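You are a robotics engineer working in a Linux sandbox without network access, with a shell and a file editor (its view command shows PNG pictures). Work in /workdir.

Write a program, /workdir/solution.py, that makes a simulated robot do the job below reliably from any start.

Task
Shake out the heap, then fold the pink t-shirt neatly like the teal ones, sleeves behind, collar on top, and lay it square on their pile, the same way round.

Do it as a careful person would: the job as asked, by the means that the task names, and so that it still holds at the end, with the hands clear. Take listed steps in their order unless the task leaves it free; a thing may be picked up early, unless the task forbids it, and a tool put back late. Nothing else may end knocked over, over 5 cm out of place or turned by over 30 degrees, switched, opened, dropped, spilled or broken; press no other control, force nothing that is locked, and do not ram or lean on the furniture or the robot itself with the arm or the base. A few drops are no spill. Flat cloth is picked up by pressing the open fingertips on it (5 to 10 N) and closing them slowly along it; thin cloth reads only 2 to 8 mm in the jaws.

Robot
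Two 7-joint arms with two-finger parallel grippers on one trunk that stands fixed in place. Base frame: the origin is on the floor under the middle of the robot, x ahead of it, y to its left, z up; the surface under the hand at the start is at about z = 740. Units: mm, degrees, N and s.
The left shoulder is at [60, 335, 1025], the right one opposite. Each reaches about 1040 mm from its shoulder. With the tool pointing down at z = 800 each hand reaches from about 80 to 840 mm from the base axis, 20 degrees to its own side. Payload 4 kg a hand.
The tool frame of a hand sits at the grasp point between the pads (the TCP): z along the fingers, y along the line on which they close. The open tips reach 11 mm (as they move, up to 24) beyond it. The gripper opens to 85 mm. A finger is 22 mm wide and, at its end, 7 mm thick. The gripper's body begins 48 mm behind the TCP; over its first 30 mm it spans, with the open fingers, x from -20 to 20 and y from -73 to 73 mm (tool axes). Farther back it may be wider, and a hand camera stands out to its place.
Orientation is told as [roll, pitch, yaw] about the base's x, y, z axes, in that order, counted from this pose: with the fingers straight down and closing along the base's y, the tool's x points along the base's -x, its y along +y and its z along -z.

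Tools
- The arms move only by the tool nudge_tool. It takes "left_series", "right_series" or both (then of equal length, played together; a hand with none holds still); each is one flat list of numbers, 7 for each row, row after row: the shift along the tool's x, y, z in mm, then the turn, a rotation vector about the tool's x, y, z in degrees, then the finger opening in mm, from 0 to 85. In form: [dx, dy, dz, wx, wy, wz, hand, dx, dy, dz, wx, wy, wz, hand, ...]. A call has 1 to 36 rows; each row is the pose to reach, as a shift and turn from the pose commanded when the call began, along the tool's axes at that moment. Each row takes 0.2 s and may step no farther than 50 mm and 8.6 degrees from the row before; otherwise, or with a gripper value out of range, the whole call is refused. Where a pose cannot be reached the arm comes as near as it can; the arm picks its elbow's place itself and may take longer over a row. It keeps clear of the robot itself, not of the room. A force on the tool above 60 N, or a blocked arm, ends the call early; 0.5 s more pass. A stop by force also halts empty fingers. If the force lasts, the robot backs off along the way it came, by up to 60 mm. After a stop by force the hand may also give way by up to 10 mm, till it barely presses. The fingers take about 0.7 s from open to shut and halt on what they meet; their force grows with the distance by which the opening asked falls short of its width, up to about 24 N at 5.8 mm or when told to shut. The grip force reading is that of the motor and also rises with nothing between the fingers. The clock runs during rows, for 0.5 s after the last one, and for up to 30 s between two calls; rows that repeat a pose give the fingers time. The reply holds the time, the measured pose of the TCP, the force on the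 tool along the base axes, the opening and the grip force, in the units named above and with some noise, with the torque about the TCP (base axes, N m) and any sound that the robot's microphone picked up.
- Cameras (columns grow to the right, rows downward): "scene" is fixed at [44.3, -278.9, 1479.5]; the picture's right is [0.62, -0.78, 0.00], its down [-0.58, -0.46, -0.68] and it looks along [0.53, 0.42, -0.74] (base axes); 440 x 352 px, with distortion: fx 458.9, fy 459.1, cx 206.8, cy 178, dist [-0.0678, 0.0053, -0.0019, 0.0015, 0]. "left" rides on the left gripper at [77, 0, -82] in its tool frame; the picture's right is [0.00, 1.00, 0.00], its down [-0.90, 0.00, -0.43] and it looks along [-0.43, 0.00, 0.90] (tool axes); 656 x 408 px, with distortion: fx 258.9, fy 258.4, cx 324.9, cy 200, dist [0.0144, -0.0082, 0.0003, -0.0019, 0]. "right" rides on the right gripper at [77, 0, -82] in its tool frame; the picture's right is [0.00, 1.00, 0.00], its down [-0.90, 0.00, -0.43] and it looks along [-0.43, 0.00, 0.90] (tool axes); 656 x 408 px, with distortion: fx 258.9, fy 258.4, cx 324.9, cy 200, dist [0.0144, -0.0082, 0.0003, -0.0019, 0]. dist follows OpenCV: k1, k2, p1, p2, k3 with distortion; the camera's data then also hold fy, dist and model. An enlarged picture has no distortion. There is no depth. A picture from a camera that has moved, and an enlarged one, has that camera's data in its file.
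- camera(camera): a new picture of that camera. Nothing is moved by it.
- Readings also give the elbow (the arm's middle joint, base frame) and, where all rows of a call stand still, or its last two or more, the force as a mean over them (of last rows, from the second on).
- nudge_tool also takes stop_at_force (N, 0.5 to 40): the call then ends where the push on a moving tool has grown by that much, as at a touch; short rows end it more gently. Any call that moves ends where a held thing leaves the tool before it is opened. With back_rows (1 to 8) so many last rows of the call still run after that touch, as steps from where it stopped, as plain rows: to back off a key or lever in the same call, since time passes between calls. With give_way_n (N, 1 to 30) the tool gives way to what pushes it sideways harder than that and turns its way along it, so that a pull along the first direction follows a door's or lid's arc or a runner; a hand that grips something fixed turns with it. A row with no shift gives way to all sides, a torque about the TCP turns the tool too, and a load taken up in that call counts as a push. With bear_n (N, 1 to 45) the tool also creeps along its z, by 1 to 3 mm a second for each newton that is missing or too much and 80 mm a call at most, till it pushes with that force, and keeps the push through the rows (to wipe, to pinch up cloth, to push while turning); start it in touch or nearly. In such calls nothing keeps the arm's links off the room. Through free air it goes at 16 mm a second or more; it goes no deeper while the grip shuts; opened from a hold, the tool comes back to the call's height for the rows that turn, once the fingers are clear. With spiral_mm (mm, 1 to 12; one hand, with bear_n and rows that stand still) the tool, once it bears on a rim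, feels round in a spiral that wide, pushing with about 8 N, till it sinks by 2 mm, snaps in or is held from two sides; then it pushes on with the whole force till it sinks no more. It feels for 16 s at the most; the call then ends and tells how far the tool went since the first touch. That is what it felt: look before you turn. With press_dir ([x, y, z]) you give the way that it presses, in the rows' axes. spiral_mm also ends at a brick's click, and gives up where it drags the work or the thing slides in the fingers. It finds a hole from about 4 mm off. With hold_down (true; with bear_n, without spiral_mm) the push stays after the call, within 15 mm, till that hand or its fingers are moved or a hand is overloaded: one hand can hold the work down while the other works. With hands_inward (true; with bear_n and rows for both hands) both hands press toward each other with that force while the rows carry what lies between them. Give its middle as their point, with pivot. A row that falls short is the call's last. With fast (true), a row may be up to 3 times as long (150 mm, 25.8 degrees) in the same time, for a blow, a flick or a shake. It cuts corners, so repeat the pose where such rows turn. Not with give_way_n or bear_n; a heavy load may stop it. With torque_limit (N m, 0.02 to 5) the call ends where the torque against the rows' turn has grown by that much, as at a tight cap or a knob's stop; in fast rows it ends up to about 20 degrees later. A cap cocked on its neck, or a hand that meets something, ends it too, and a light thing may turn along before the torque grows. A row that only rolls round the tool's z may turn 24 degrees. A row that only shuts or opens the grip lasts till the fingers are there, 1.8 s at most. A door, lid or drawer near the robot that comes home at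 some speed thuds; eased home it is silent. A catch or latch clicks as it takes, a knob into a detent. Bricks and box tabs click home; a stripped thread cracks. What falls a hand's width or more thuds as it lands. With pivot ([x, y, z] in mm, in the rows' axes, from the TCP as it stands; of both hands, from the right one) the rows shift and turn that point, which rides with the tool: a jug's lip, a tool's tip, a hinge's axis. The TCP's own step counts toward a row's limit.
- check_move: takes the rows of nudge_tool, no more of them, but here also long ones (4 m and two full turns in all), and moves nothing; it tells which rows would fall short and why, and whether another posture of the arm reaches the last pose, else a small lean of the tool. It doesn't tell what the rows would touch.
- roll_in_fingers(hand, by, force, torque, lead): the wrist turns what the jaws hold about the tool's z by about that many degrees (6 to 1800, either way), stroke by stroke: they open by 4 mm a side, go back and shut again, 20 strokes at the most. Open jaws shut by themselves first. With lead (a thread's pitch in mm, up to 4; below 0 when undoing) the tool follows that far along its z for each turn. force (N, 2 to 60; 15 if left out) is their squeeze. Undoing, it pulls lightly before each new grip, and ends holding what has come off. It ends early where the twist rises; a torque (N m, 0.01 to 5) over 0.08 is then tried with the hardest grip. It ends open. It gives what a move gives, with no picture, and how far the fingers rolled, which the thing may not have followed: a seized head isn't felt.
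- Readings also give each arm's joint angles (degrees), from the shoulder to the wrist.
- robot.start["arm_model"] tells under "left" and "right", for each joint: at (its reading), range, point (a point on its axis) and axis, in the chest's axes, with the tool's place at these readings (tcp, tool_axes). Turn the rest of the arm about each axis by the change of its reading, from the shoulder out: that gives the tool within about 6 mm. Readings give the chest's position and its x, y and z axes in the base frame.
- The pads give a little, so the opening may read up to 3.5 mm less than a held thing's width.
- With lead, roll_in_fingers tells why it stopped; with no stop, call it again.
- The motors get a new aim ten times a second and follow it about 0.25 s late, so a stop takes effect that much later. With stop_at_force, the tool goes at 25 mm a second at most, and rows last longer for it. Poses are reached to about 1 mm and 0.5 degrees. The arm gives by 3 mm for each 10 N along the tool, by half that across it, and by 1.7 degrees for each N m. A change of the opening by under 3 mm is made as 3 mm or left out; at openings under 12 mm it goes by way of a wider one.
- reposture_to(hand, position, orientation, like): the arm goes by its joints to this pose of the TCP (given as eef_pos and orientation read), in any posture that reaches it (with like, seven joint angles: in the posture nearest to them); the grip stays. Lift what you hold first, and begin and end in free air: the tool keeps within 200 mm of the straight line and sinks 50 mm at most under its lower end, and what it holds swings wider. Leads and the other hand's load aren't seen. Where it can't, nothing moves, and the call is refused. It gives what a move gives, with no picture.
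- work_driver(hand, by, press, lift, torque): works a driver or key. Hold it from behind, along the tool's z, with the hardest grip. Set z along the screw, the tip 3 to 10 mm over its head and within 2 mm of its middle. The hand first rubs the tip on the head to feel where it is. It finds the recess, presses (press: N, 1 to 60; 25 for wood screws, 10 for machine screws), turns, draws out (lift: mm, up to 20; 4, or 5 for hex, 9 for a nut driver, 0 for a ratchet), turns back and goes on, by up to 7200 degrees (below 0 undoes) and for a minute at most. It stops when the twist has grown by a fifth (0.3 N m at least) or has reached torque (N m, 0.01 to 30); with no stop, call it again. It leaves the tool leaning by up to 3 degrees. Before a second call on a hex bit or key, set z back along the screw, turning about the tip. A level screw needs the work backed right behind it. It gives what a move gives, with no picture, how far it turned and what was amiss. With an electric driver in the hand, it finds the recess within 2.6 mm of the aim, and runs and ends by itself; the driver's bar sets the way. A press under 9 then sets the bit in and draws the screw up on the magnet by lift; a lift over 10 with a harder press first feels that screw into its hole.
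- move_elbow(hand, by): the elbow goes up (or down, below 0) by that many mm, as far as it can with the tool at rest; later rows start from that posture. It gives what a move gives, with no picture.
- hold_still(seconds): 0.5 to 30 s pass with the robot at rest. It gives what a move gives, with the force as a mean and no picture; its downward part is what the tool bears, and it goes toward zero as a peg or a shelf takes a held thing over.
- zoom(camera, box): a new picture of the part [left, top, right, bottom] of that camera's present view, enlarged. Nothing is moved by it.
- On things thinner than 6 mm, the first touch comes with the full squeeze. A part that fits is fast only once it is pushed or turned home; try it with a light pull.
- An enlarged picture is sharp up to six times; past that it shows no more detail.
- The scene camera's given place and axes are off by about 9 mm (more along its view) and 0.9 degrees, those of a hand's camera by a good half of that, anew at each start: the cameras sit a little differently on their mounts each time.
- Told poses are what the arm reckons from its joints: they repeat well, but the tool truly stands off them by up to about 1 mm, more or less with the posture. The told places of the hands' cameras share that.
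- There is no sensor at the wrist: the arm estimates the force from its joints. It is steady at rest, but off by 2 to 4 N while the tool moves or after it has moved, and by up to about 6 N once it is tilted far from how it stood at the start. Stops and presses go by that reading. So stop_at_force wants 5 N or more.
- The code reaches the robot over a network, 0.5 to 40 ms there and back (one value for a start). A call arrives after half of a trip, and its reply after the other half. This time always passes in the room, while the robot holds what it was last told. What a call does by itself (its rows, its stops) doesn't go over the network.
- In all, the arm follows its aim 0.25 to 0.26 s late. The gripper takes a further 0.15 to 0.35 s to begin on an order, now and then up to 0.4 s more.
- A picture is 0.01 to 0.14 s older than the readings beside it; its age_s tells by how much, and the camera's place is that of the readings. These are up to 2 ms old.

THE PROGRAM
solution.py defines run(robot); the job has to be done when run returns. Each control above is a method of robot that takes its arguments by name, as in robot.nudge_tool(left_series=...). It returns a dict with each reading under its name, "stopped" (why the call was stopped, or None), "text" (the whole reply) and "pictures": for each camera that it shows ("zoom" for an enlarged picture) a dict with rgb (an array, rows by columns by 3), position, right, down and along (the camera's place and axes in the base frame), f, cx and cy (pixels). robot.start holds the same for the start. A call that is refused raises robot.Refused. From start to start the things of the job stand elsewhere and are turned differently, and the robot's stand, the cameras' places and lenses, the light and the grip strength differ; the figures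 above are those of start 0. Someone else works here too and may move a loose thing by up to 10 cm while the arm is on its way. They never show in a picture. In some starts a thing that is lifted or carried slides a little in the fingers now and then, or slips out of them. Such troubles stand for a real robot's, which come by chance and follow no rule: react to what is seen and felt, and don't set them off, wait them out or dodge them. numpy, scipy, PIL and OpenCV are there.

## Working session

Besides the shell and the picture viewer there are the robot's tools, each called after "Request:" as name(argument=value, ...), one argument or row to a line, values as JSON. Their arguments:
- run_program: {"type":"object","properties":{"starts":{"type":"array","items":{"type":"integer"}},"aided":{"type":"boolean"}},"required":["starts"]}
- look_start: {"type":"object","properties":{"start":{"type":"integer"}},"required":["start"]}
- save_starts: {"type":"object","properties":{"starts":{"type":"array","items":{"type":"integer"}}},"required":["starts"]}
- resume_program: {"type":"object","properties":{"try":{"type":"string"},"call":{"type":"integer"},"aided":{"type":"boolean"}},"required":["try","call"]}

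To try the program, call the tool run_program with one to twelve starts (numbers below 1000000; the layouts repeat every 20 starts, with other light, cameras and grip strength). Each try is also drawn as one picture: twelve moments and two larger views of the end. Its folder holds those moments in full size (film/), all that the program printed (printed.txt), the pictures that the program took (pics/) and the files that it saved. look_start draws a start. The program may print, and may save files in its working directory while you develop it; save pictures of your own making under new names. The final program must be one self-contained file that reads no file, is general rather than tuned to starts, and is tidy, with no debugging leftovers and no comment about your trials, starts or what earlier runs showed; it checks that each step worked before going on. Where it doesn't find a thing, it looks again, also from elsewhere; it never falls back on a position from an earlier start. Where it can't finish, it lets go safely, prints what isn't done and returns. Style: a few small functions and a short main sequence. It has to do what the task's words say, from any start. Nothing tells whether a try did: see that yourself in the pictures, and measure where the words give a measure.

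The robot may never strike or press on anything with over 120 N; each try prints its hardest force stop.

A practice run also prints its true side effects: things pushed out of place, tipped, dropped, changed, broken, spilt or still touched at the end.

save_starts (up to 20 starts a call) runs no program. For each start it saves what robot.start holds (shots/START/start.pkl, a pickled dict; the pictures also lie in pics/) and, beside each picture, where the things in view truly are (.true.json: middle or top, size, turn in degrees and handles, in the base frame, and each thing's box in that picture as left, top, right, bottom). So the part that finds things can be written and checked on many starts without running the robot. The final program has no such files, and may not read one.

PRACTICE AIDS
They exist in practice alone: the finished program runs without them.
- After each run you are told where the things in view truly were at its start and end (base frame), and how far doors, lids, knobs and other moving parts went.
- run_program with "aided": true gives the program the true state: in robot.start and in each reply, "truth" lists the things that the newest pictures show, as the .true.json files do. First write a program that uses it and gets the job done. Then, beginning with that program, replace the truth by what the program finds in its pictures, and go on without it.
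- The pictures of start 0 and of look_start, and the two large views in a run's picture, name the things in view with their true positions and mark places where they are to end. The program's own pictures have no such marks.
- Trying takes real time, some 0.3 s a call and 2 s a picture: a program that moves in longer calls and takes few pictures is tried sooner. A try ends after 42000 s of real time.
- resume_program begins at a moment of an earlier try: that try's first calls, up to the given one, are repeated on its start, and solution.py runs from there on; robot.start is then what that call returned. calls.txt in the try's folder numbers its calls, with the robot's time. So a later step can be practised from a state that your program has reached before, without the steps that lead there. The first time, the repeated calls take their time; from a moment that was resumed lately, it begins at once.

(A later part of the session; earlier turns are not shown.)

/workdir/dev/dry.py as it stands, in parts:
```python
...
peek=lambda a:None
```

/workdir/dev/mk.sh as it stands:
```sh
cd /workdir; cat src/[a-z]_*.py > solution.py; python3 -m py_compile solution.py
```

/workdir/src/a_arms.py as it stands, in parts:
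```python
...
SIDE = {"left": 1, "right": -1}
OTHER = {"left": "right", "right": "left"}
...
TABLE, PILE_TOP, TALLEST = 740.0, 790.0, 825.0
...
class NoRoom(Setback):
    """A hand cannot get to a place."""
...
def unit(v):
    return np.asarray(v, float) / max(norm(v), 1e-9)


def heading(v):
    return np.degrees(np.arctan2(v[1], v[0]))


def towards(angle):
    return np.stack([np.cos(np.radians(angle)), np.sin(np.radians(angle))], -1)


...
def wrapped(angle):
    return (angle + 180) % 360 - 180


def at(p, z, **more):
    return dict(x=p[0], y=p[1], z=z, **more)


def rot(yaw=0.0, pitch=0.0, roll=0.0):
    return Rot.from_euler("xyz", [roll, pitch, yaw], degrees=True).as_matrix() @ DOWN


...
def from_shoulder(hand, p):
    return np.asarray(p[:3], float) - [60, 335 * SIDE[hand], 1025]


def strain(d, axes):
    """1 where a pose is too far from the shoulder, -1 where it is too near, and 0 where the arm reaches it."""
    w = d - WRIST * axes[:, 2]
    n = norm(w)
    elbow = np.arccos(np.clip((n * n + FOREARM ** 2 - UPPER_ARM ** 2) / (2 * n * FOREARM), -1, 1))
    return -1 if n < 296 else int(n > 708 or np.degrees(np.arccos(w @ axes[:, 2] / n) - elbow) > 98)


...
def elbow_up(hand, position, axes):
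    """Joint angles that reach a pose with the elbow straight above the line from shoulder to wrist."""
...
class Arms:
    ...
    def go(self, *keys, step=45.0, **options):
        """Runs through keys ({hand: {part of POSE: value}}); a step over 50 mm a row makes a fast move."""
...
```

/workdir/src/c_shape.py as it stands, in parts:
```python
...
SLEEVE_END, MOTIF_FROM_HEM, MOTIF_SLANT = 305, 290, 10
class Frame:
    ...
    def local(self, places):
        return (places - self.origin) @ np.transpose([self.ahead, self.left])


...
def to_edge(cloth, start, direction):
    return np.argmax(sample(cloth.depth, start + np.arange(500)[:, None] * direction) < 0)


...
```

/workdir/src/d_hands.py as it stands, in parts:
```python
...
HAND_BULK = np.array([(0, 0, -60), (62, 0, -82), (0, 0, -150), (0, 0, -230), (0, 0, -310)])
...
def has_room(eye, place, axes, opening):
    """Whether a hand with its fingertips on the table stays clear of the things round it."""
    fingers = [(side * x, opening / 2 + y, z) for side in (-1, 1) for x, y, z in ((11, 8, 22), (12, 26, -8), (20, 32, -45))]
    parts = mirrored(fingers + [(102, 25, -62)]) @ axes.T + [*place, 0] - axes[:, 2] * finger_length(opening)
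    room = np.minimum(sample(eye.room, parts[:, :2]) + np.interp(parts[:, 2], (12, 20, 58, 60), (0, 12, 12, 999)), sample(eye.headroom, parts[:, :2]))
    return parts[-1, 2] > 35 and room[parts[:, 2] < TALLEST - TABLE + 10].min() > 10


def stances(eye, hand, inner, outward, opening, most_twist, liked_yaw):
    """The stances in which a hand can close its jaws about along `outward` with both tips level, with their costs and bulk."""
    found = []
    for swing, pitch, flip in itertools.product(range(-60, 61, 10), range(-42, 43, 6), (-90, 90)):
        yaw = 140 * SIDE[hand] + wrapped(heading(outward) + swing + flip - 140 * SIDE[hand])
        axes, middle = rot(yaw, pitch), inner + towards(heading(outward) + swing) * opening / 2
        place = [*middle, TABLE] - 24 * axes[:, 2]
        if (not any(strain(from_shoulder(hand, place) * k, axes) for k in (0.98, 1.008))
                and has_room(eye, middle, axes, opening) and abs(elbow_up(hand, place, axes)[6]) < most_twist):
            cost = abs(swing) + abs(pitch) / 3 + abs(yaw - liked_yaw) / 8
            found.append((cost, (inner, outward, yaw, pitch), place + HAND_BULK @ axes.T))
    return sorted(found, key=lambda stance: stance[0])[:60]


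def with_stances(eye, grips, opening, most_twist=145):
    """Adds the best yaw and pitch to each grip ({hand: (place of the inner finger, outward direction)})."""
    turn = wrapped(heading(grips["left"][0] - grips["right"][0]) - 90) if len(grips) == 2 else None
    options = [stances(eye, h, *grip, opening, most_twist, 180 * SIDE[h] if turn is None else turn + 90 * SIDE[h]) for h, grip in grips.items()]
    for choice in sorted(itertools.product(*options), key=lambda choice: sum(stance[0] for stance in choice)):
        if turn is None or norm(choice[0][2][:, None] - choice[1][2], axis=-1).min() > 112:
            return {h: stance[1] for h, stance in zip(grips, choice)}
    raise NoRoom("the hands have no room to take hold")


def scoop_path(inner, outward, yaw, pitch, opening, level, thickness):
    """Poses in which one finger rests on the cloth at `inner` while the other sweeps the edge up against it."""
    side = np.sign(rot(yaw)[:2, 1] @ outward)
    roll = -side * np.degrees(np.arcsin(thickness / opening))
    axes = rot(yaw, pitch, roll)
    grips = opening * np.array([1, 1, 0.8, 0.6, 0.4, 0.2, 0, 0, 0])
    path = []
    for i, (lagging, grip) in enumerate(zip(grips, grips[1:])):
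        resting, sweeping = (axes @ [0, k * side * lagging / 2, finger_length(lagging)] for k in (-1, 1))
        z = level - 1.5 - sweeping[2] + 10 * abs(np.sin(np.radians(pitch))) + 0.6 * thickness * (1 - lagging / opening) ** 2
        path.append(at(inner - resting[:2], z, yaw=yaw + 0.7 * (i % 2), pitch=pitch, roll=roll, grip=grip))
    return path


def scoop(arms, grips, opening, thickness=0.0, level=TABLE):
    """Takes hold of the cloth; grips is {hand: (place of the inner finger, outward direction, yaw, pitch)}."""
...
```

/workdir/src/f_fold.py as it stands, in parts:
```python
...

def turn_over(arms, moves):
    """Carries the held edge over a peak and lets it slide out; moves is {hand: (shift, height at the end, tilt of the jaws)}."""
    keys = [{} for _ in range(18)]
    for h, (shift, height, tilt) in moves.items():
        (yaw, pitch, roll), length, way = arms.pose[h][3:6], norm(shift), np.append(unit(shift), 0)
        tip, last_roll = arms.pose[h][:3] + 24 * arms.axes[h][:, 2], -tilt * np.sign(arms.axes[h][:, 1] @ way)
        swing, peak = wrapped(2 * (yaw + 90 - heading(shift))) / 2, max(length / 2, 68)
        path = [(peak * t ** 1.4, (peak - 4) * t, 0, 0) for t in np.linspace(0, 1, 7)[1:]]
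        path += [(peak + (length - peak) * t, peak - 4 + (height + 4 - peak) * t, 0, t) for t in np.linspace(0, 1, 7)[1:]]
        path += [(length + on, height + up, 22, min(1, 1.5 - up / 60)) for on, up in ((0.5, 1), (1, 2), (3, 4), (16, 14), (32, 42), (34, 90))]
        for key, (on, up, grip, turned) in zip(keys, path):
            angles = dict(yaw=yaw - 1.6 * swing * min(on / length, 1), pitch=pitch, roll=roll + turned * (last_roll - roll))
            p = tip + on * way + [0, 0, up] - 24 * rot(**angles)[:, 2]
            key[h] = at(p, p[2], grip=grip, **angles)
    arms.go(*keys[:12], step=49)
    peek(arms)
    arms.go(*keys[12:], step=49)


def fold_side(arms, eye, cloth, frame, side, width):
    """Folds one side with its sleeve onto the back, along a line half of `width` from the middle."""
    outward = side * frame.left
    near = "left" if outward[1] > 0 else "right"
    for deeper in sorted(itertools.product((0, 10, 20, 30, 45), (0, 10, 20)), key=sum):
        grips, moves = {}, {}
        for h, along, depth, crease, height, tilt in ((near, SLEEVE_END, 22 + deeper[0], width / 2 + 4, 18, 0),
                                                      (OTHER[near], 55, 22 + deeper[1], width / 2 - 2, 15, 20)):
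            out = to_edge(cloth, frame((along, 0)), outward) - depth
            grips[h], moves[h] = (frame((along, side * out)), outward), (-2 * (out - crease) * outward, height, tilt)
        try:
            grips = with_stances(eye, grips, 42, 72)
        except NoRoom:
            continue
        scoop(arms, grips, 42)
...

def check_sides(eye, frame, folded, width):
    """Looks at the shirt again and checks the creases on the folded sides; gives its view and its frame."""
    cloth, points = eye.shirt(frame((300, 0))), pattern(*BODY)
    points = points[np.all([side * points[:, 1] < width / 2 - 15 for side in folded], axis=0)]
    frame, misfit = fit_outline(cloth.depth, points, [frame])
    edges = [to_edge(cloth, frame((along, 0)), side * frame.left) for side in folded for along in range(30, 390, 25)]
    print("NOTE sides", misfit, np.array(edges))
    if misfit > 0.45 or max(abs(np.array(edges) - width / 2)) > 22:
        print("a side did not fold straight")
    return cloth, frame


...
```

```bash
cd /workdir && cat src/e_shake.py src/z_debug.py; cat dev/lg.sh; sed -n '30,50p' runs/024_start13/log.txt | cut -c1-420
```

```text
# ---------------------------------------------------------------- shaking out

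def bearing(p):
    """Of two places, the one with the larger bearing is the left hand's, or the arms would cross."""
    return heading(p + [250, 0])


def by_bearing(tips):
    return sorted(tips, key=lambda tip: -bearing(tip[0]))


def tip_near(cloth, place):
    return min(tips_of(cloth), key=lambda tip: norm(tip[0] - place) + 200 * tip[2])


def promising_tips(cloth, places):
    """The one or two corners to take next, given where the hands last let go of the shirt."""
    def best(score):
        return max(tips_of(cloth), key=lambda tip: score(tip[0]) - 200 * tip[2])

    if not places:
        return [best(lambda p: norm(p - cloth.centre))]
    held = [tip_near(cloth, place) for place in places]
    if len(places) == 1:
        far = best(lambda p: norm(p - places[0]))
        return [far, held[0]] if norm(far[0] - held[0][0]) > 440 else [far]
    across = unit(left_of(places[0] - places[1]))
    deep = best(lambda p: abs((p - places[0]) @ across))
    mate = min(held, key=lambda tip: norm(tip[0] - deep[0]) + 1000 * (norm(tip[0] - deep[0]) < 230))
    return [deep, mate] if norm(mate[0] - deep[0]) >= 230 and abs((deep[0] - places[0]) @ across) > 150 else [deep]


def tip_grips(cloth, tips):
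    """Scoop grips for one corner, or for two (the left hand's first) with the jaws square to the line between them."""
    if len(tips) == 1:
        p, outward, _ = tips[0]
        return {"right" if p[1] < 150 else "left": (p - 27 * outward, outward)}
    across = unit(left_of(tips[0][0] - tips[1][0]))
    across *= np.sign((tips[0][0] - cloth.centre) @ across) or 1
    return {h: (p - 17 * outward - 15 * across, across) for h, (p, outward, _) in zip(HANDS, tips)}


def shoulder_grip(cloth, frame, side):
    """A grip on the shoulder's edge, narrow where the collar points away, since it would flop over between wide grips."""
    for out in (115, 105, 125, 95) if abs(frame.turn) < 110 else (165, 150, 135, 120, 105):
        start = frame((290, side * out))
        top = to_edge(cloth, start, frame.ahead)
        grip = start + (top - 26) * frame.ahead
        if abs(290 + top - (447 - 0.41 * out)) < 32 and sample(cloth.depth, grip) > 15:
            return grip, frame.ahead
    outline = frame.local(cloth.outline) * [1, side]
    return cloth.outline[np.argmax(outline @ [1, 0.7])] - 22 * frame.ahead - 14 * side * frame.left, frame.ahead


def offers(cloth, frame, holds, places):
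    """Ways to take the shirt next, the most promising first, as (kind of hold, grips)."""
    face, shoulders = 1 if cloth.face_up else -1, None
    if holds[-1:] == ["turn"] and len(places) == 2:
        yield "hem", tip_grips(cloth, [tip_near(cloth, place) for place in places[::-1]])
    if frame:
        shoulders = {h: shoulder_grip(cloth, frame, SIDE[h] * face) for h in HANDS}
        left, right = (shoulders[h][0] for h in HANDS)
        if norm(left - right) > 185 and bearing(left) > bearing(right) - 3 and holds[-3:] != ["shoulders"] * 3:
            yield "shoulders", shoulders
    hem = find_hem(cloth)
    if not hem and holds[-1:] == ["hem"] and holds[-2:] != ["hem"] * 2 and len(places) == 2:
        hem = [tip_near(cloth, place) for place in places]
    if hem and holds[-3:] != ["hem"] * 3:
        grips = tip_grips(cloth, by_bearing(hem))
        wrong_way = cloth.area > 95000 and face * (grips["left"][0] - grips["right"][0]) @ left_of(grips["left"][1]) > 0
        yield "turn" if wrong_way and "turn" not in holds[-2:] else "hem", grips
    if shoulders and bearing(left) < bearing(right):
        yield "shoulders", dict(left=shoulders["right"], right=shoulders["left"])
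    promising = promising_tips(cloth, places)
    yield "tips", tip_grips(cloth, by_bearing(promising))
    edges = [(p, unit(p - cloth.centre), 0) for p in cloth.outline[::60]]
    for tip in promising + sorted(tips_of(cloth), key=lambda tip: -norm(tip[0] - cloth.centre)) + edges:
        yield "tips", tip_grips(cloth, [tip])


def take_hold(arms, eye, choices, missed):
    """Takes the first choice that leaves the hands room and has not been missed twice; gives its kind."""
    for hold, grips in choices:
        places = [grip[0] for grip in grips.values()]
        if sum(all(min(norm(p - q) for q in miss) < 30 for p in places) for miss in missed) >= 2:
            continue
        if len(places) == 2 and norm(places[0] - places[1]) < 180:
            continue
        try:
            grips = with_stances(eye, grips, 46)
        except NoRoom:
            continue
        missed.append(places)
        scoop(arms, grips, 46)
        return hold if len(grips) == 2 else "one"
    raise Setback("no edge of the shirt can be reached")


def shake_out(arms, eye):
    """Shakes the shirt and lays it down again till it lies flat on its face; gives its view and its frame."""
    holds, places, missed = [], [], []
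    for _ in range(24):
        try:
            cloth = eye.shirt()
            body = frame_by_body(cloth)
            if body and ready_to_fold(cloth, body, max(holds.count("shoulders") - 1, 0)):
                return cloth, body
            frame = frame_by_collar(cloth) or body or frame_by_motif(cloth)
            hold = take_hold(arms, eye, offers(cloth, frame, holds, places), missed)
            places = []
            places = spread_out(arms, eye, hold) if hold != "one" else trail_out(arms, eye, next(filter(arms.holds, HANDS)))
            holds, missed = holds + [hold], []
        except Setback as why:
            print("While shaking out:", why)
            places = put_down(arms, eye) or places
    raise Setback("the shirt would not lie flat")


import time, pickle
LOG = open("log.txt", "w")
def print(*a):
    LOG.write(" ".join(str(np.round(x).astype(int).tolist()) if isinstance(x, np.ndarray) else "%.2f" % x if isinstance(x, (float, np.floating)) else str(x) for x in a) + "\n"); LOG.flush()
ints = lambda v: [int(round(x)) for x in v]


class Spy:
    def __init__(self, robot):
        self.r, self.start, self.Refused, self.clock, self.n = robot, robot.start, robot.Refused, robot.start["clock"], 0
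        self.truth, self.pics, self.things = None, {}, {}
        self.note(robot.start)

    def note(self, r):
        for t in r.get("truth", []):
            self.things[t["name"] + (str(int(t["centre"][2] > 770)) if "teal" in t["name"] else "")] = t
            if t["name"].startswith("pink"): self.truth = t

    def __getattr__(self, name):
        def call(**k):
            t0 = time.time(); self.n += 1
            try:
                r = getattr(self.r, name)(**k)
            except self.Refused as e:
                print("  #%d" % self.n, name, "REFUSED", str(e)[:200]); self.n -= 1; raise
            self.note(r)
            if name in ("camera", "zoom"): self.pics[name] = list(r["pictures"].values())[0]
            hs = [h for h in HANDS if h + "_series" in k or k.get("hand") == h]
            odd = [l[:170] for l in r["text"].split("\n") if "reach" in l or "sound" in l or "hear" in l]
            if hs:
                print("  #%d" % self.n, name[:3], "t%.0f+%.1f" % (r["clock"], r["clock"] - self.clock), "real%.0f" % (time.time() - t0), ("STOP " + r["stopped"][:110]) if r["stopped"] else "", *odd,
                      *["%s%s w%.1f F%s e%d q7=%d" % (h[0], ints(r[h + "_eef_pos"]), r[h + "_gripper_width"], ints(r[h + "_ft_force"]), r[h + "_elbow"][1], r[h + "_joint angles"][6]) for h in hs])
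            self.clock = r.get("clock", self.clock)
            return r
        return call


NLOOK = [0]
_find = Eye.find
def find(self, pick, spot, z):
    c = _find(self, pick, spot, z); spy = self.arms.robot; NLOOK[0] += 1; t = spy.truth
    pickle.dump(dict(wide=spy.pics["camera"], zoom=spy.pics["zoom"], error=self.error, truth=t, things=spy.things, z=z, pile=pick == self.pile_in,
                     taken=np.packbits(self.taken)), open("look%d.pkl" % NLOOK[0], "wb"))
    fix = lambda p: {**p, "position": p["position"] + image_plane(p) @ self.error}
    im, zm = from_above(fix(spy.pics["camera"]), z), from_above(fix(spy.pics["zoom"]), z)
    im = np.where(zm.min(-1, keepdims=True) > 12, zm, im)
    im = np.clip(im * (160 / np.median(im[c.mask].max(-1))), 0, 255).astype(np.uint8)
    im[abs(self.room) < 1.1] = (255, 0, 0)
    if t and spy.start.get("truth"):
        for k, p in enumerate(t["own_corners"] + [t["neck"]]):
            cv2.putText(im, "HhSsN"[k], (int(CORNER[1] - p[1]) - 7, int(CORNER[0] - p[0]) + 7), 0, 0.6, (255, 255, 0), 1)
        cv2.putText(im, "%.2f" % t["lies_open"], (400, 160), 0, 1.0, (255, 255, 0), 2)
        print("LOOK", NLOOK[0], "area", c.area // 1000, "motif", c.motif.sum(), "open", t["lies_open"], [ints(p) for p in t["own_corners"] + [t["neck"]]], [ints(p[:2]) for p in t["corners"]], t["top_z"])
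    else:
        print("LOOK", NLOOK[0], "area", c.area // 1000, "motif", c.motif.sum())
    SHOWN[:] = [im]; show([])
    return c
Eye.find = find
_take = take_hold
def take_hold(*a):
    h = _take(*a); print("HOLD", h); return h
_shake = shake_between_hands
def shake_between_hands(arms):
    w = _shake(arms); print("WIDTH x", w); return w
SHOWN = []
def show(marks):
    im = SHOWN[0]
    for p, n in marks:
        a, b = (tuple(int(v) for v in (CORNER - q)[::-1]) for q in (p, p + 46 * n))
        cv2.line(im, a, b, (0, 255, 255), 3); cv2.circle(im, a, 5, (0, 255, 255), -1)
    cv2.imwrite("look%d.png" % NLOOK[0], im[100:760, 100:1120, ::-1])
_scoop = scoop
def scoop(arms, grips, *a, **k):
    print("SCOOP", *[x for h, g in grips.items() for x in (h, g[0], int(heading(g[1])), ints(g[2:]))])
    if SHOWN: show([g[:2] for g in grips.values()])
    return _scoop(arms, grips, *a, **k)
_with = with_stances
def with_stances(eye, grips, *a):
    try:
        return _with(eye, grips, *a)
    except NoRoom:
        print("NOTE noroom", *[g[0] for g in grips.values()]); raise
NPEEK = [0]
def peek(arms):
    NPEEK[0] += 1
    ims = [cv2.resize(arms.robot.zoom(camera=h, box=[190, 130, 470, 340])["pictures"]["zoom"]["rgb"], (360, 270)) for h in HANDS]
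    im = np.hstack(ims); cv2.imwrite("peek%d.png" % NPEEK[0], np.clip(im * (200 / np.percentile(im, 97)), 0, 255).astype(np.uint8)[..., ::-1])
_run = run
def run(robot):
    try:
        _run(Spy(robot))
    except Exception:
        import traceback; print(traceback.format_exc())
grep -vE "^  #[0-9]+ (rep|nud) t[0-9.+]+ real[0-9]+  [lr]\[" runs/$1/log.txt | sed -E 's/\[\[.*\]\] \[\[/[[/; s/, /,/g' | cut -c1-${2:-170}
  #33 rep t363+3.9 real4  r[664, 143, 930] w22.1 F[0, -1, -1] e-86 q7=-41
  #34 rep t367+4.8 real5  l[403, 184, 930] w85.1 F[2, 0, 0] e292 q7=-66
  #35 nud t369+2.0 real2  l[403, 184, 865] w42.4 F[1, 0, 1] e279 q7=-64 r[662, 144, 864] w41.9 F[-1, -1, 1] e-76 q7=-42
  #36 nud t372+3.0 real46  l[421, 171, 766] w3.5 F[2, 0, 6] e256 q7=-64 r[664, 124, 768] w2.9 F[-2, 1, 4] e-79 q7=-44
  #37 nud t378+5.2 real106  l[433, -40, 781] w3.2 F[0, 0, -1] e195 q7=-40 r[670, 15, 777] w2.4 F[1, 1, 0] e-253 q7=-21
  #40 nud t385+7.0 real132  left hand out of reach, approached as far as the arm can: row 6 (row 6: the arm would meet the other arm; short by 13.0 mm and 0.0 degrees) l[434, -73, 834] w22.4 F[0, 0, -1] e183 q7=-40 r[672, -14, 845] w22.4 F[0, -2, 2] e-349 q7=-65
SETBACK a hand did not arrive
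  #41 nud t386+1.5 real2  l[434, -72, 833] w30.4 F[-1, 0, 0] e181 q7=-40 r[672, -14, 845] w30.4 F[0, -2, 2] e-349 q7=-65
  #42 nud t388+1.9 real2 STOP stopped in row 3 (right hand): the arm was blocked (forearm on something outside); the commanded pose is now t r[670, -206, 954] w30.4 F[2, 1, -4] e-502 q7=-51
While letting go: stopped in row 3 (right hand): the arm was blocked (forearm on something outside); the commanded pose is now the measured one
  #43 nud t389+1.1 real1  l[433, -76, 834] w30.4 F[1, 1, 0] e179 q7=-40 r[671, -206, 958] w30.4 F[0, 0, 0] e-503 q7=-51
  #44 rep t392+2.4 real2  l[434, -72, 930] w30.4 F[0, -2, 0] e132 q7=-18
  #45 rep t398+6.4 real6  r[671, -208, 953] w30.4 F[0, -2, 0] e-308 q7=2
  #46 nud t399+1.5 real1  r[670, -278, 960] w30.4 F[2, 0, 0] e-342 q7=10
  #47 nud t401+1.7 real2  l[434, 50, 960] w30.4 F[0, 2, 0] e210 q7=-8
  #48 rep t405+3.6 real4  l[470, 430, 1040] w30.4 F[1, 0, 0] e360 q7=14
  #49 rep t408+2.8 real3  r[470, -290, 1040] w30.4 F[0, -1, 0] e-322 q7=-5
```

```bash
cd /workdir && python3 - <<'EOF'
import re
s=open('src/d_hands.py').read()
a=s.index('def stances('); b=s.index('def scoop_path(')
s=s[:a]+'''def stances(eye, hand, inner, outward, opening, most_twist, liked_yaw):
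    """The stances in which a hand can close its jaws about along `outward` with both tips level, with their costs and bulk."""
    found = []
    for swing, pitch, flip in itertools.product(range(-60, 61, 10), range(-42, 43, 6), (-90, 90)):
        yaw = 140 * SIDE[hand] + wrapped(heading(outward) + swing + flip - 140 * SIDE[hand])
        axes, middle = rot(yaw, pitch), inner + towards(heading(outward) + swing) * opening / 2
        inset = next((d for d in (0, 8, 16, 26, 40) if has_room(eye, middle - d * outward, axes, opening)), None)
        place = [*middle - (inset or 0) * outward, TABLE] - 24 * axes[:, 2]
        if (inset is not None and not any(strain(from_shoulder(hand, place) * k, axes) for k in (0.98, 1.008))
                and abs(elbow_up(hand, place, axes)[6]) < most_twist):
            cost = abs(swing) + 1.3 * inset + abs(pitch) / 3 + abs(yaw - liked_yaw) / 8
            found.append((cost, (inner - inset * outward, outward, yaw, pitch), place + HAND_BULK @ axes.T))
    return sorted(found, key=lambda stance: stance[0])[:60]


def with_stances(eye, grips, opening, most_twist=145, wrists_apart=0):
    """Adds the best yaw and pitch to each grip ({hand: (place of the inner finger, outward direction)})."""
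    def cost(choice):
        return sum(stance[0] for stance in choice) + max(wrists_apart - norm(choice[0][2][-1] - choice[-1][2][-1]), 0) / 7

    turn = wrapped(heading(grips["left"][0] - grips["right"][0]) - 90) if len(grips) == 2 else None
    options = [stances(eye, h, *grip, opening, most_twist, 180 * SIDE[h] if turn is None else turn + 90 * SIDE[h]) for h, grip in grips.items()]
    for choice in sorted(itertools.product(*options), key=cost):
        if turn is None or norm(choice[0][2][:, None] - choice[1][2], axis=-1).min() > 112:
            return {h: stance[1] for h, stance in zip(grips, choice)}
    raise NoRoom("the hands have no room to take hold")


'''+s[b:]
open('src/d_hands.py','w').write(s)
s=open('src/f_fold.py').read()
a=s.index('def turn_over('); b=s.index('def check_sides(')
s=s[:a]+'''def turn_over(arms, moves):
    """Carries the held edge over a peak and lets it slide out; moves is {hand: (shift, height at the end, tilt of the jaws)}."""
    keys = [{} for _ in range(19)]
    for h, (shift, height, tilt) in moves.items():
        (yaw, pitch, roll), length, way = arms.pose[h][3:6], norm(shift), np.append(unit(shift), 0)
        tip, last_roll = arms.pose[h][:3] + 24 * arms.axes[h][:, 2], -tilt * np.sign(arms.axes[h][:, 1] @ way)
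        swing, peak = wrapped(2 * (yaw + 90 - heading(shift))) / 2, max(length / 2, 68)
        path = [(peak * t ** 1.4, (peak - 4) * t, 0, 0) for t in np.linspace(0, 1, 7)[1:]]
        path += [(peak + (length - peak) * t, peak - 4 + (height + 4 - peak) * t, 0, t) for t in np.linspace(0, 1, 7)[1:]]
        path += [(length + on, height + up, 22, 1) for on, up in ((0.5, 1), (1, 2), (3, 4), (16, 14), (32, 42), (30, 72))]
        for key, (on, up, grip, turned) in zip(keys, path + [(length / 3, 120, 22, 0)]):
            angles = dict(yaw=yaw - 1.6 * swing * min(on / length, 1), pitch=pitch, roll=roll + turned * (last_roll - roll))
            p = tip + on * way + [0, 0, up] - 24 * rot(**angles)[:, 2]
            key[h] = at(p, p[2], grip=grip, **angles)
    arms.go(*keys[:12], step=49)
    peek(arms)
    with suppress(NoRoom):
        arms.go(*keys[12:], step=49)


def fold_side(arms, eye, cloth, frame, side, width):
    """Folds one side with its sleeve onto the back, along a line half of `width` from the middle."""
    outward = side * frame.left
    near = "left" if outward[1] > 0 else "right"
    grips = {h: (frame((along, side * (to_edge(cloth, frame((along, 0)), outward) - 22))), outward)
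             for h, along in ((near, SLEEVE_END), (OTHER[near], 55))}
    grips = with_stances(eye, grips, 42, 72, 270)
    scoop(arms, grips, 42)
    shifts = {h: (width + 8 - 2 * abs(frame.local(grip[0])[1])) * outward for h, grip in grips.items()}
    turn_over(arms, {near: (shifts[near], 18, 0), OTHER[near]: (shifts[OTHER[near]], 15, 20)})


'''+s[b:]
open('src/f_fold.py','w').write(s)
EOF
sh dev/mk.sh; cat /tmp/d1.py; cat dev/dry.py; cat dev/layouts.py | head -40
```

```text
exec(open('/workdir/dev/dry.py').read())
exec(open('/workdir/dev/layouts.py').read().split("if __name__")[0])
def setup(f):
    r=Dry([f]); a=Arms(r); e=Eye(a); e.error=r.L['error']; return r,a,e,e.shirt()
for d,k in (('018_start13',7),('018_start13',6),('018_start5',7),('018_start14',7),('018_start14',6),('018_start5',6)):
    r,a,e,c=setup(f'runs/{d}/look{k}.pkl'); f=frame_by_body(c)
    print(d,k,f.origin.round(),round(f.turn),[ready_to_fold(c,f,s) for s in range(5)])
    for side in (1,-1):
        try:
            fold_side(a,e,c,f,side,185); print('  ok',[a.pose[h].round() for h in HANDS if a.pose[h][2]<1000])
        except Setback as w: print('  ',side,w)
    fold_in_half(a,c,f)
for s,T in L.items():
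    P=T['teal1']
    carry_packet(a,Frame((640,-30),0),40,TABLE,Frame(P['centre'][:2],wrapped(P['yaw']+90)),PILE_TOP)
exec(open('/workdir/dev/load.py').read())
class Dry:
    class Refused(Exception): pass
    def __init__(s,files,verbose=False):
        s.start=pickle.load(open('/workdir/shots/0/start.pkl','rb')); s.r={k:v for k,v in s.start.items() if k!='pictures'}; s.files=list(files); s.L=pickle.load(open(s.files[0],'rb')); s.v=verbose; s.truth=s.L['truth']; s.worst={}
    def reply(s): return {**s.r,'stopped':None,'text':''}
    def check(s,h,p,R):
        Q=elbow_up(h,p,R); n=norm(from_shoulder(h,p)-WRIST*R[:,2])
        if abs(Q[6])>163 or abs(Q[5])>108 or not 290<n<712: print('   !!',h,p.round(),'n',int(n),np.round(Q).astype(int))
    def set(s,h,p,R):
        s.r[h+'_eef_pos']=list(p); s.r[h+'_orientation']=list(Rot.from_matrix(R@DOWN).as_euler('xyz',degrees=True))
    def reposture_to(s,hand,position,orientation,like):
        R=rot(*orientation[::-1]); s.set(hand,position,R); s.check(hand,np.array(position),R); return s.reply()
    def nudge_tool(s,fast=False,stop_at_force=None,**k):
        for h in HANDS:
            if h+'_series' not in k: continue
            rows=np.array(k[h+'_series']).reshape(-1,7); assert len(rows)<=36
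            if stop_at_force: rows=np.array([rows[0]*[.2,.2,.2,0,0,0,1]])
            p0,R0=np.array(s.r[h+'_eef_pos']),rot(*s.r[h+'_orientation'][::-1]); pp,RR=p0,R0
            for r in rows:
                p,R=p0+R0@r[:3],R0@Rot.from_rotvec(r[3:6],degrees=True).as_matrix()
                assert norm(p-pp)<=(150 if fast else 50) and angle_between(R,RR)<=(25.8 if fast else 8.6),(p,pp); pp,RR=p,R; s.check(h,p,R)
            s.set(h,p,R); s.r[h+'_gripper_width']=max(3,rows[-1][6])
            if s.v: print('  ',h,len(rows),p.round(),np.round(s.r[h+'_orientation']))
        return {**s.reply(),'stopped':'force'} if stop_at_force else s.reply()
    def hold_still(s,**k): return s.reply()
    def camera(s,camera):
        if s.files: s.L=pickle.load(open(s.files.pop(0),'rb'))
        return {'pictures':{'left':s.L['wide']}}
    def zoom(s,camera,box): return {'pictures':{'zoom':s.L['zoom']}}
Eye.calibrate=lambda s:None
def _find(s,pick,spot,z):
    wide,tone=s.survey(spot); rgb=from_above(s.picture([0,0,1,1]),z); masks=colours(rgb,tone)[0]; return Cloth(rgb,pick(masks),masks)
Eye.find=_find
peek=lambda a:None
import json,glob,numpy as np,cv2
L={}
for s in range(20):
    T={}
    for f in glob.glob(f'shots/{s}/pics/*.true.json'):
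        d=json.load(open(f))
        for t in (d if isinstance(d,list) else d.get('things',d)):
            k=t['name']
            if 'teal' in k: k='teal%d'%(t['centre'][2]>770)
            T[k]=t
    L[s]=T
if __name__=='__main__':
    ims=[]
    for s,T in L.items():
        im=np.full((220,300,3),255,np.uint8)
        P=lambda p:(int((600-p[1])/4),int((1000-p[0])/4))
        for k,t in T.items():
            if 'size' in t and 'yaw' in t:
                a=np.radians(t['yaw']);e=np.array([np.cos(a),np.sin(a)]);n=np.array([-e[1],e[0]]);c=np.array(t['centre'][:2])
                cv2.polylines(im,[np.array([P(c+i*e*t['size'][0]/2+j*n*t['size'][1]/2) for i,j in((1,1),(1,-1),(-1,-1),(-1,1))])],True,(0,0,0))
        print(s,[(k,t['centre'][:2],t.get('yaw')) for k,t in T.items() if k in('teal1','washing tub')])
        sh=np.array([[330,-50],[345,-125],[405,-235],[480,-200],[475,-157],[730,-157],[730,157],[475,157],[480,200],[405,235],[345,125],[330,50]])
        yc=T['teal1']['centre'][1]-370
        cv2.polylines(im,[np.array([P(p+[0,yc]) for p in sh])],True,(200,0,200))
        cv2.line(im,P((200,0)),P((260,0)),(0,0,255));cv2.putText(im,str(s),(3,14),0,.5,(0,0,0));im[0]=0;im[:,0]=0
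        ims.append(im)
    cv2.imwrite('view/a.png',np.vstack([np.hstack(ims[i:i+5]) for i in range(0,20,5)]))
```

```bash
cd /workdir && sed -i "s/fold_side(a,e,c,f,side,185); print('  ok',\[a.pose\[h\].round() for h in HANDS if a.pose\[h\]\[2\]<1000\])/t0=time.time(); fold_side(a,e,c,f,side,185); print('  ok',round(time.time()-t0,1))/" /tmp/d1.py && sed -i '2a import time\n_sc=scoop\ndef scoop(a,g,*x,**k):\n    if len(x)==1: print("   ",[(h,np.round(v[0]).astype(int).tolist(),round(v[2]),v[3]) for h,v in g.items()])\n    _sc(a,g,*x,**k)' /tmp/d1.py && cp /tmp/d1.py dev/d1.py && python3 dev/d1.py 2>&1 | tail -50
```

```text
018_start13 7 [730.  -8.] -176 [np.True_, np.True_, np.True_, np.True_, np.True_]
    [('right', [440, -242], -176, 12), ('left', [685, -153], 184, 30)]
  ok 0.1
    [('left', [413, 143], 184, 18), ('right', [665, 129], -176, 18)]
  ok 0.2
018_start13 6 [723.  -5.] -175 [np.True_, np.True_, np.True_, np.True_, np.True_]
    [('right', [436, -236], -175, 12), ('left', [679, -150], 185, 30)]
  ok 0.1
    [('left', [403, 160], 195, 6), ('right', [656, 129], -175, 18)]
  ok 0.2
018_start5 7 [737.   2.] 179 [np.True_, np.True_, np.True_, np.True_, np.True_]
    [('right', [429, -195], -171, 12), ('left', [680, -141], 149, 18)]
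  ok 0.2
    [('left', [436, 212], 179, 12), ('right', [684, 145], -181, 24)]
  ok 0.1
018_start14 7 [745. -19.] -178 [np.False_, np.False_, np.False_, np.True_, np.True_]
    [('right', [446, -203], -178, 18), ('left', [695, -162], 172, 30)]
  ok 0.1
    [('left', [433, 146], 182, 18), ('right', [684, 121], -178, 24)]
  ok 0.1
018_start14 6 [729. -28.] 179 [np.True_, np.True_, np.True_, np.True_, np.True_]
    [('right', [421, -239], -181, 6), ('left', [672, -169], 179, 30)]
  ok 0.1
    [('left', [426, 163], 179, 12), ('right', [675, 115], -181, 18)]
  ok 0.2
018_start5 6 [740.  49.] -173 [np.False_, np.False_, np.True_, np.True_, np.True_]
    [('right', [460, -168], -173, 18), ('left', [703, -93], 187, 24)]
  ok 0.1
    [('left', [415, 191], 187, 6), ('right', [668, 178], -173, 24)]
  ok 0.1
```

Request:
resume_program(
  try="018_start13",
  call=121,
  aided=true,
)

```text
start 13: the program ran to its end; ended at 493 s after 91 calls; force stops 0; side effects: none; picture: runs/025_start13/film.png
truly, at the start (base frame, mm): pink t-shirt middle [481.0, -35.0, 768.0], its own corners (two of the hem, then the upper outer ends) [[420.0, -9.0, 742.0], [438.0, -99.0, 742.0], [465.0, -130.0, 741.0], [447.0, 52.0, 741.0]], the middle of its top edge [577.0, -68.0, 742.0], 20% lying open; folded teal t-shirt middle [404.0, 338.0, 779.0], turned -100.0 degrees; folded teal t-shirt middle [414.0, 335.0, 758.0], turned -102.0 degrees; ironing pad middle [410.0, 342.0, 744.0], turned -101.0 degrees; washing tub middle [707.0, -375.0, 780.0], turned -179.0 degrees
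truly, at the end (base frame, mm): pink t-shirt middle [405.0, 340.0, 803.0], its own corners (two of the hem, then the upper outer ends) [[495.0, 355.0, 799.0], [474.0, 278.0, 799.0], [429.0, 362.0, 806.0], [434.0, 369.0, 798.0]], the middle of its top edge [508.0, 327.0, 791.0], 28% lying open; folded teal t-shirt middle [404.0, 338.0, 779.0], turned -100.0 degrees; ironing pad middle [410.0, 342.0, 744.0], turned -101.0 degrees; washing tub middle [707.0, -375.0, 780.0], turned -179.0 degrees
```

```bash
cd /workdir && sh dev/lg.sh 025_start13; ls runs/025_start13; cat dev/show.py; cat dev/m.py
```

```text
LOOK 1 area 38 motif 0 open 0.99 [[350,157],[403,-275],[737,-168],[710,154]] 767.00
NOTE pile [404,339] -12.00 [223,186]
LOOK 2 area 149 motif 0 open 0.99 [[350,157],[403,-275],[737,-168],[710,154]] 767.00
SCOOP right [439,-243] -86 [-176,12] left [684,-154] -86 [184,30]
LOOK 3 area 115 motif 0 open 0.76 [[368,170],[318,-117],[735,-109],[716,150]] 772.00
NOTE sides 0.06 [101,103,103,103,102,99,99,97,96,96,97,96,95,94,92]
SCOOP left [418,141] 93 [184,18] right [670,123] 93 [-176,18]
LOOK 4 area 82 motif 0 open 0.54 [[313,50],[319,-115],[738,-101],[721,88]] 787.00
NOTE sides 0.05 [99,100,101,103,101,100,100,99,99,99,99,98,98,96,94,98,97,97,96,96,95,95,94,93,92,90,92,93,92,93]
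SCOOP left [346,35] -176 [274,-8] right [356,-105] -176 [-266,-8]
LOOK 5 area 38 motif 0 open 0.27 [[550,75],[557,-112],[745,-105],[729,85]] 790.00
LOOK 6 area 39 motif 2017 open 0.27 [[550,75],[557,-112],[745,-105],[729,85]] 790.00
NOTE packet [650,-18] 3.81 [209,202] [223,186] 1.19 0.93
NOTE pile [403,339] -11.00
SCOOP left [687,47] 3 [94,36] right [696,-77] 3 [-86,36]
LOOK 7 area 39 motif 2229 open 0.28 [[293,259],[495,246],[522,406],[331,447]] 827.00
NOTE packet [410,335] -10.50 [220,197] [223,186] 2.93 0.92
NOTE placed [8,-2] 0.50
calls.txt
film
film.png
log.txt
look1.pkl
look1.png
look2.pkl
look2.png
look3.pkl
look3.png
look4.pkl
look4.png
look5.pkl
look5.png
look6.pkl
look6.png
look7.pkl
look7.png
peek1.png
peek2.png
peek3.png
peek4.png
peek5.png
pics
printed.txt
solution.py
exec(open('/workdir/dev/load.py').read())
# show.py dir looks scale half cols
d=sys.argv[1]; sc=float(sys.argv[3]); ims=[]
for d in (runs(d) if len(d)==3 else ['runs/'+x for x in d.split(',')]):
  n=len(glob.glob(d+'/look*.pkl'))
  for k in map(int,sys.argv[2].split(',')):
    k=k if k>0 else n+1+k
    if not os.path.exists(f'{d}/look{k}.pkl'): ims.append(np.zeros((9,9,3),np.uint8)); continue
    c=load(d,k); im=cv2.resize(crop(c,bright(c),int(sys.argv[4])),None,fx=sc,fy=sc,interpolation=cv2.INTER_AREA); cv2.putText(im,f'{num(d)}:{k}',(2,13),0,.5,(255,255,255),1); ims.append(im)
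sheet(ims,int(sys.argv[5]))
import sys,cv2,numpy as np
out=sys.argv[1]; cols=int(sys.argv[2]); sc=float(sys.argv[3]); fs=sys.argv[4:]
ims=[]
for f in fs:
    im=cv2.imread(f); im=cv2.resize(im,None,fx=sc,fy=sc,interpolation=cv2.INTER_AREA if sc<1 else cv2.INTER_CUBIC)
    cv2.putText(im,'/'.join(f.split('/')[1:2]+f.split('/')[-1:])[:-4],(3,13),0,0.45,(0,255,255),1); ims.append(im)
H=max(i.shape[0] for i in ims);W=max(i.shape[1] for i in ims)
ims=[np.pad(i,((0,H-i.shape[0]),(0,W-i.shape[1]),(0,0))) for i in ims]
while len(ims)%cols: ims.append(np.zeros_like(ims[0]))
cv2.imwrite(out,np.vstack([np.hstack(ims[r:r+cols]) for r in range(0,len(ims),cols)]))
```

```bash
cd /workdir && python3 dev/show.py 025 3,4,6,7 1.0 250 2
```

```text
(no output)
```

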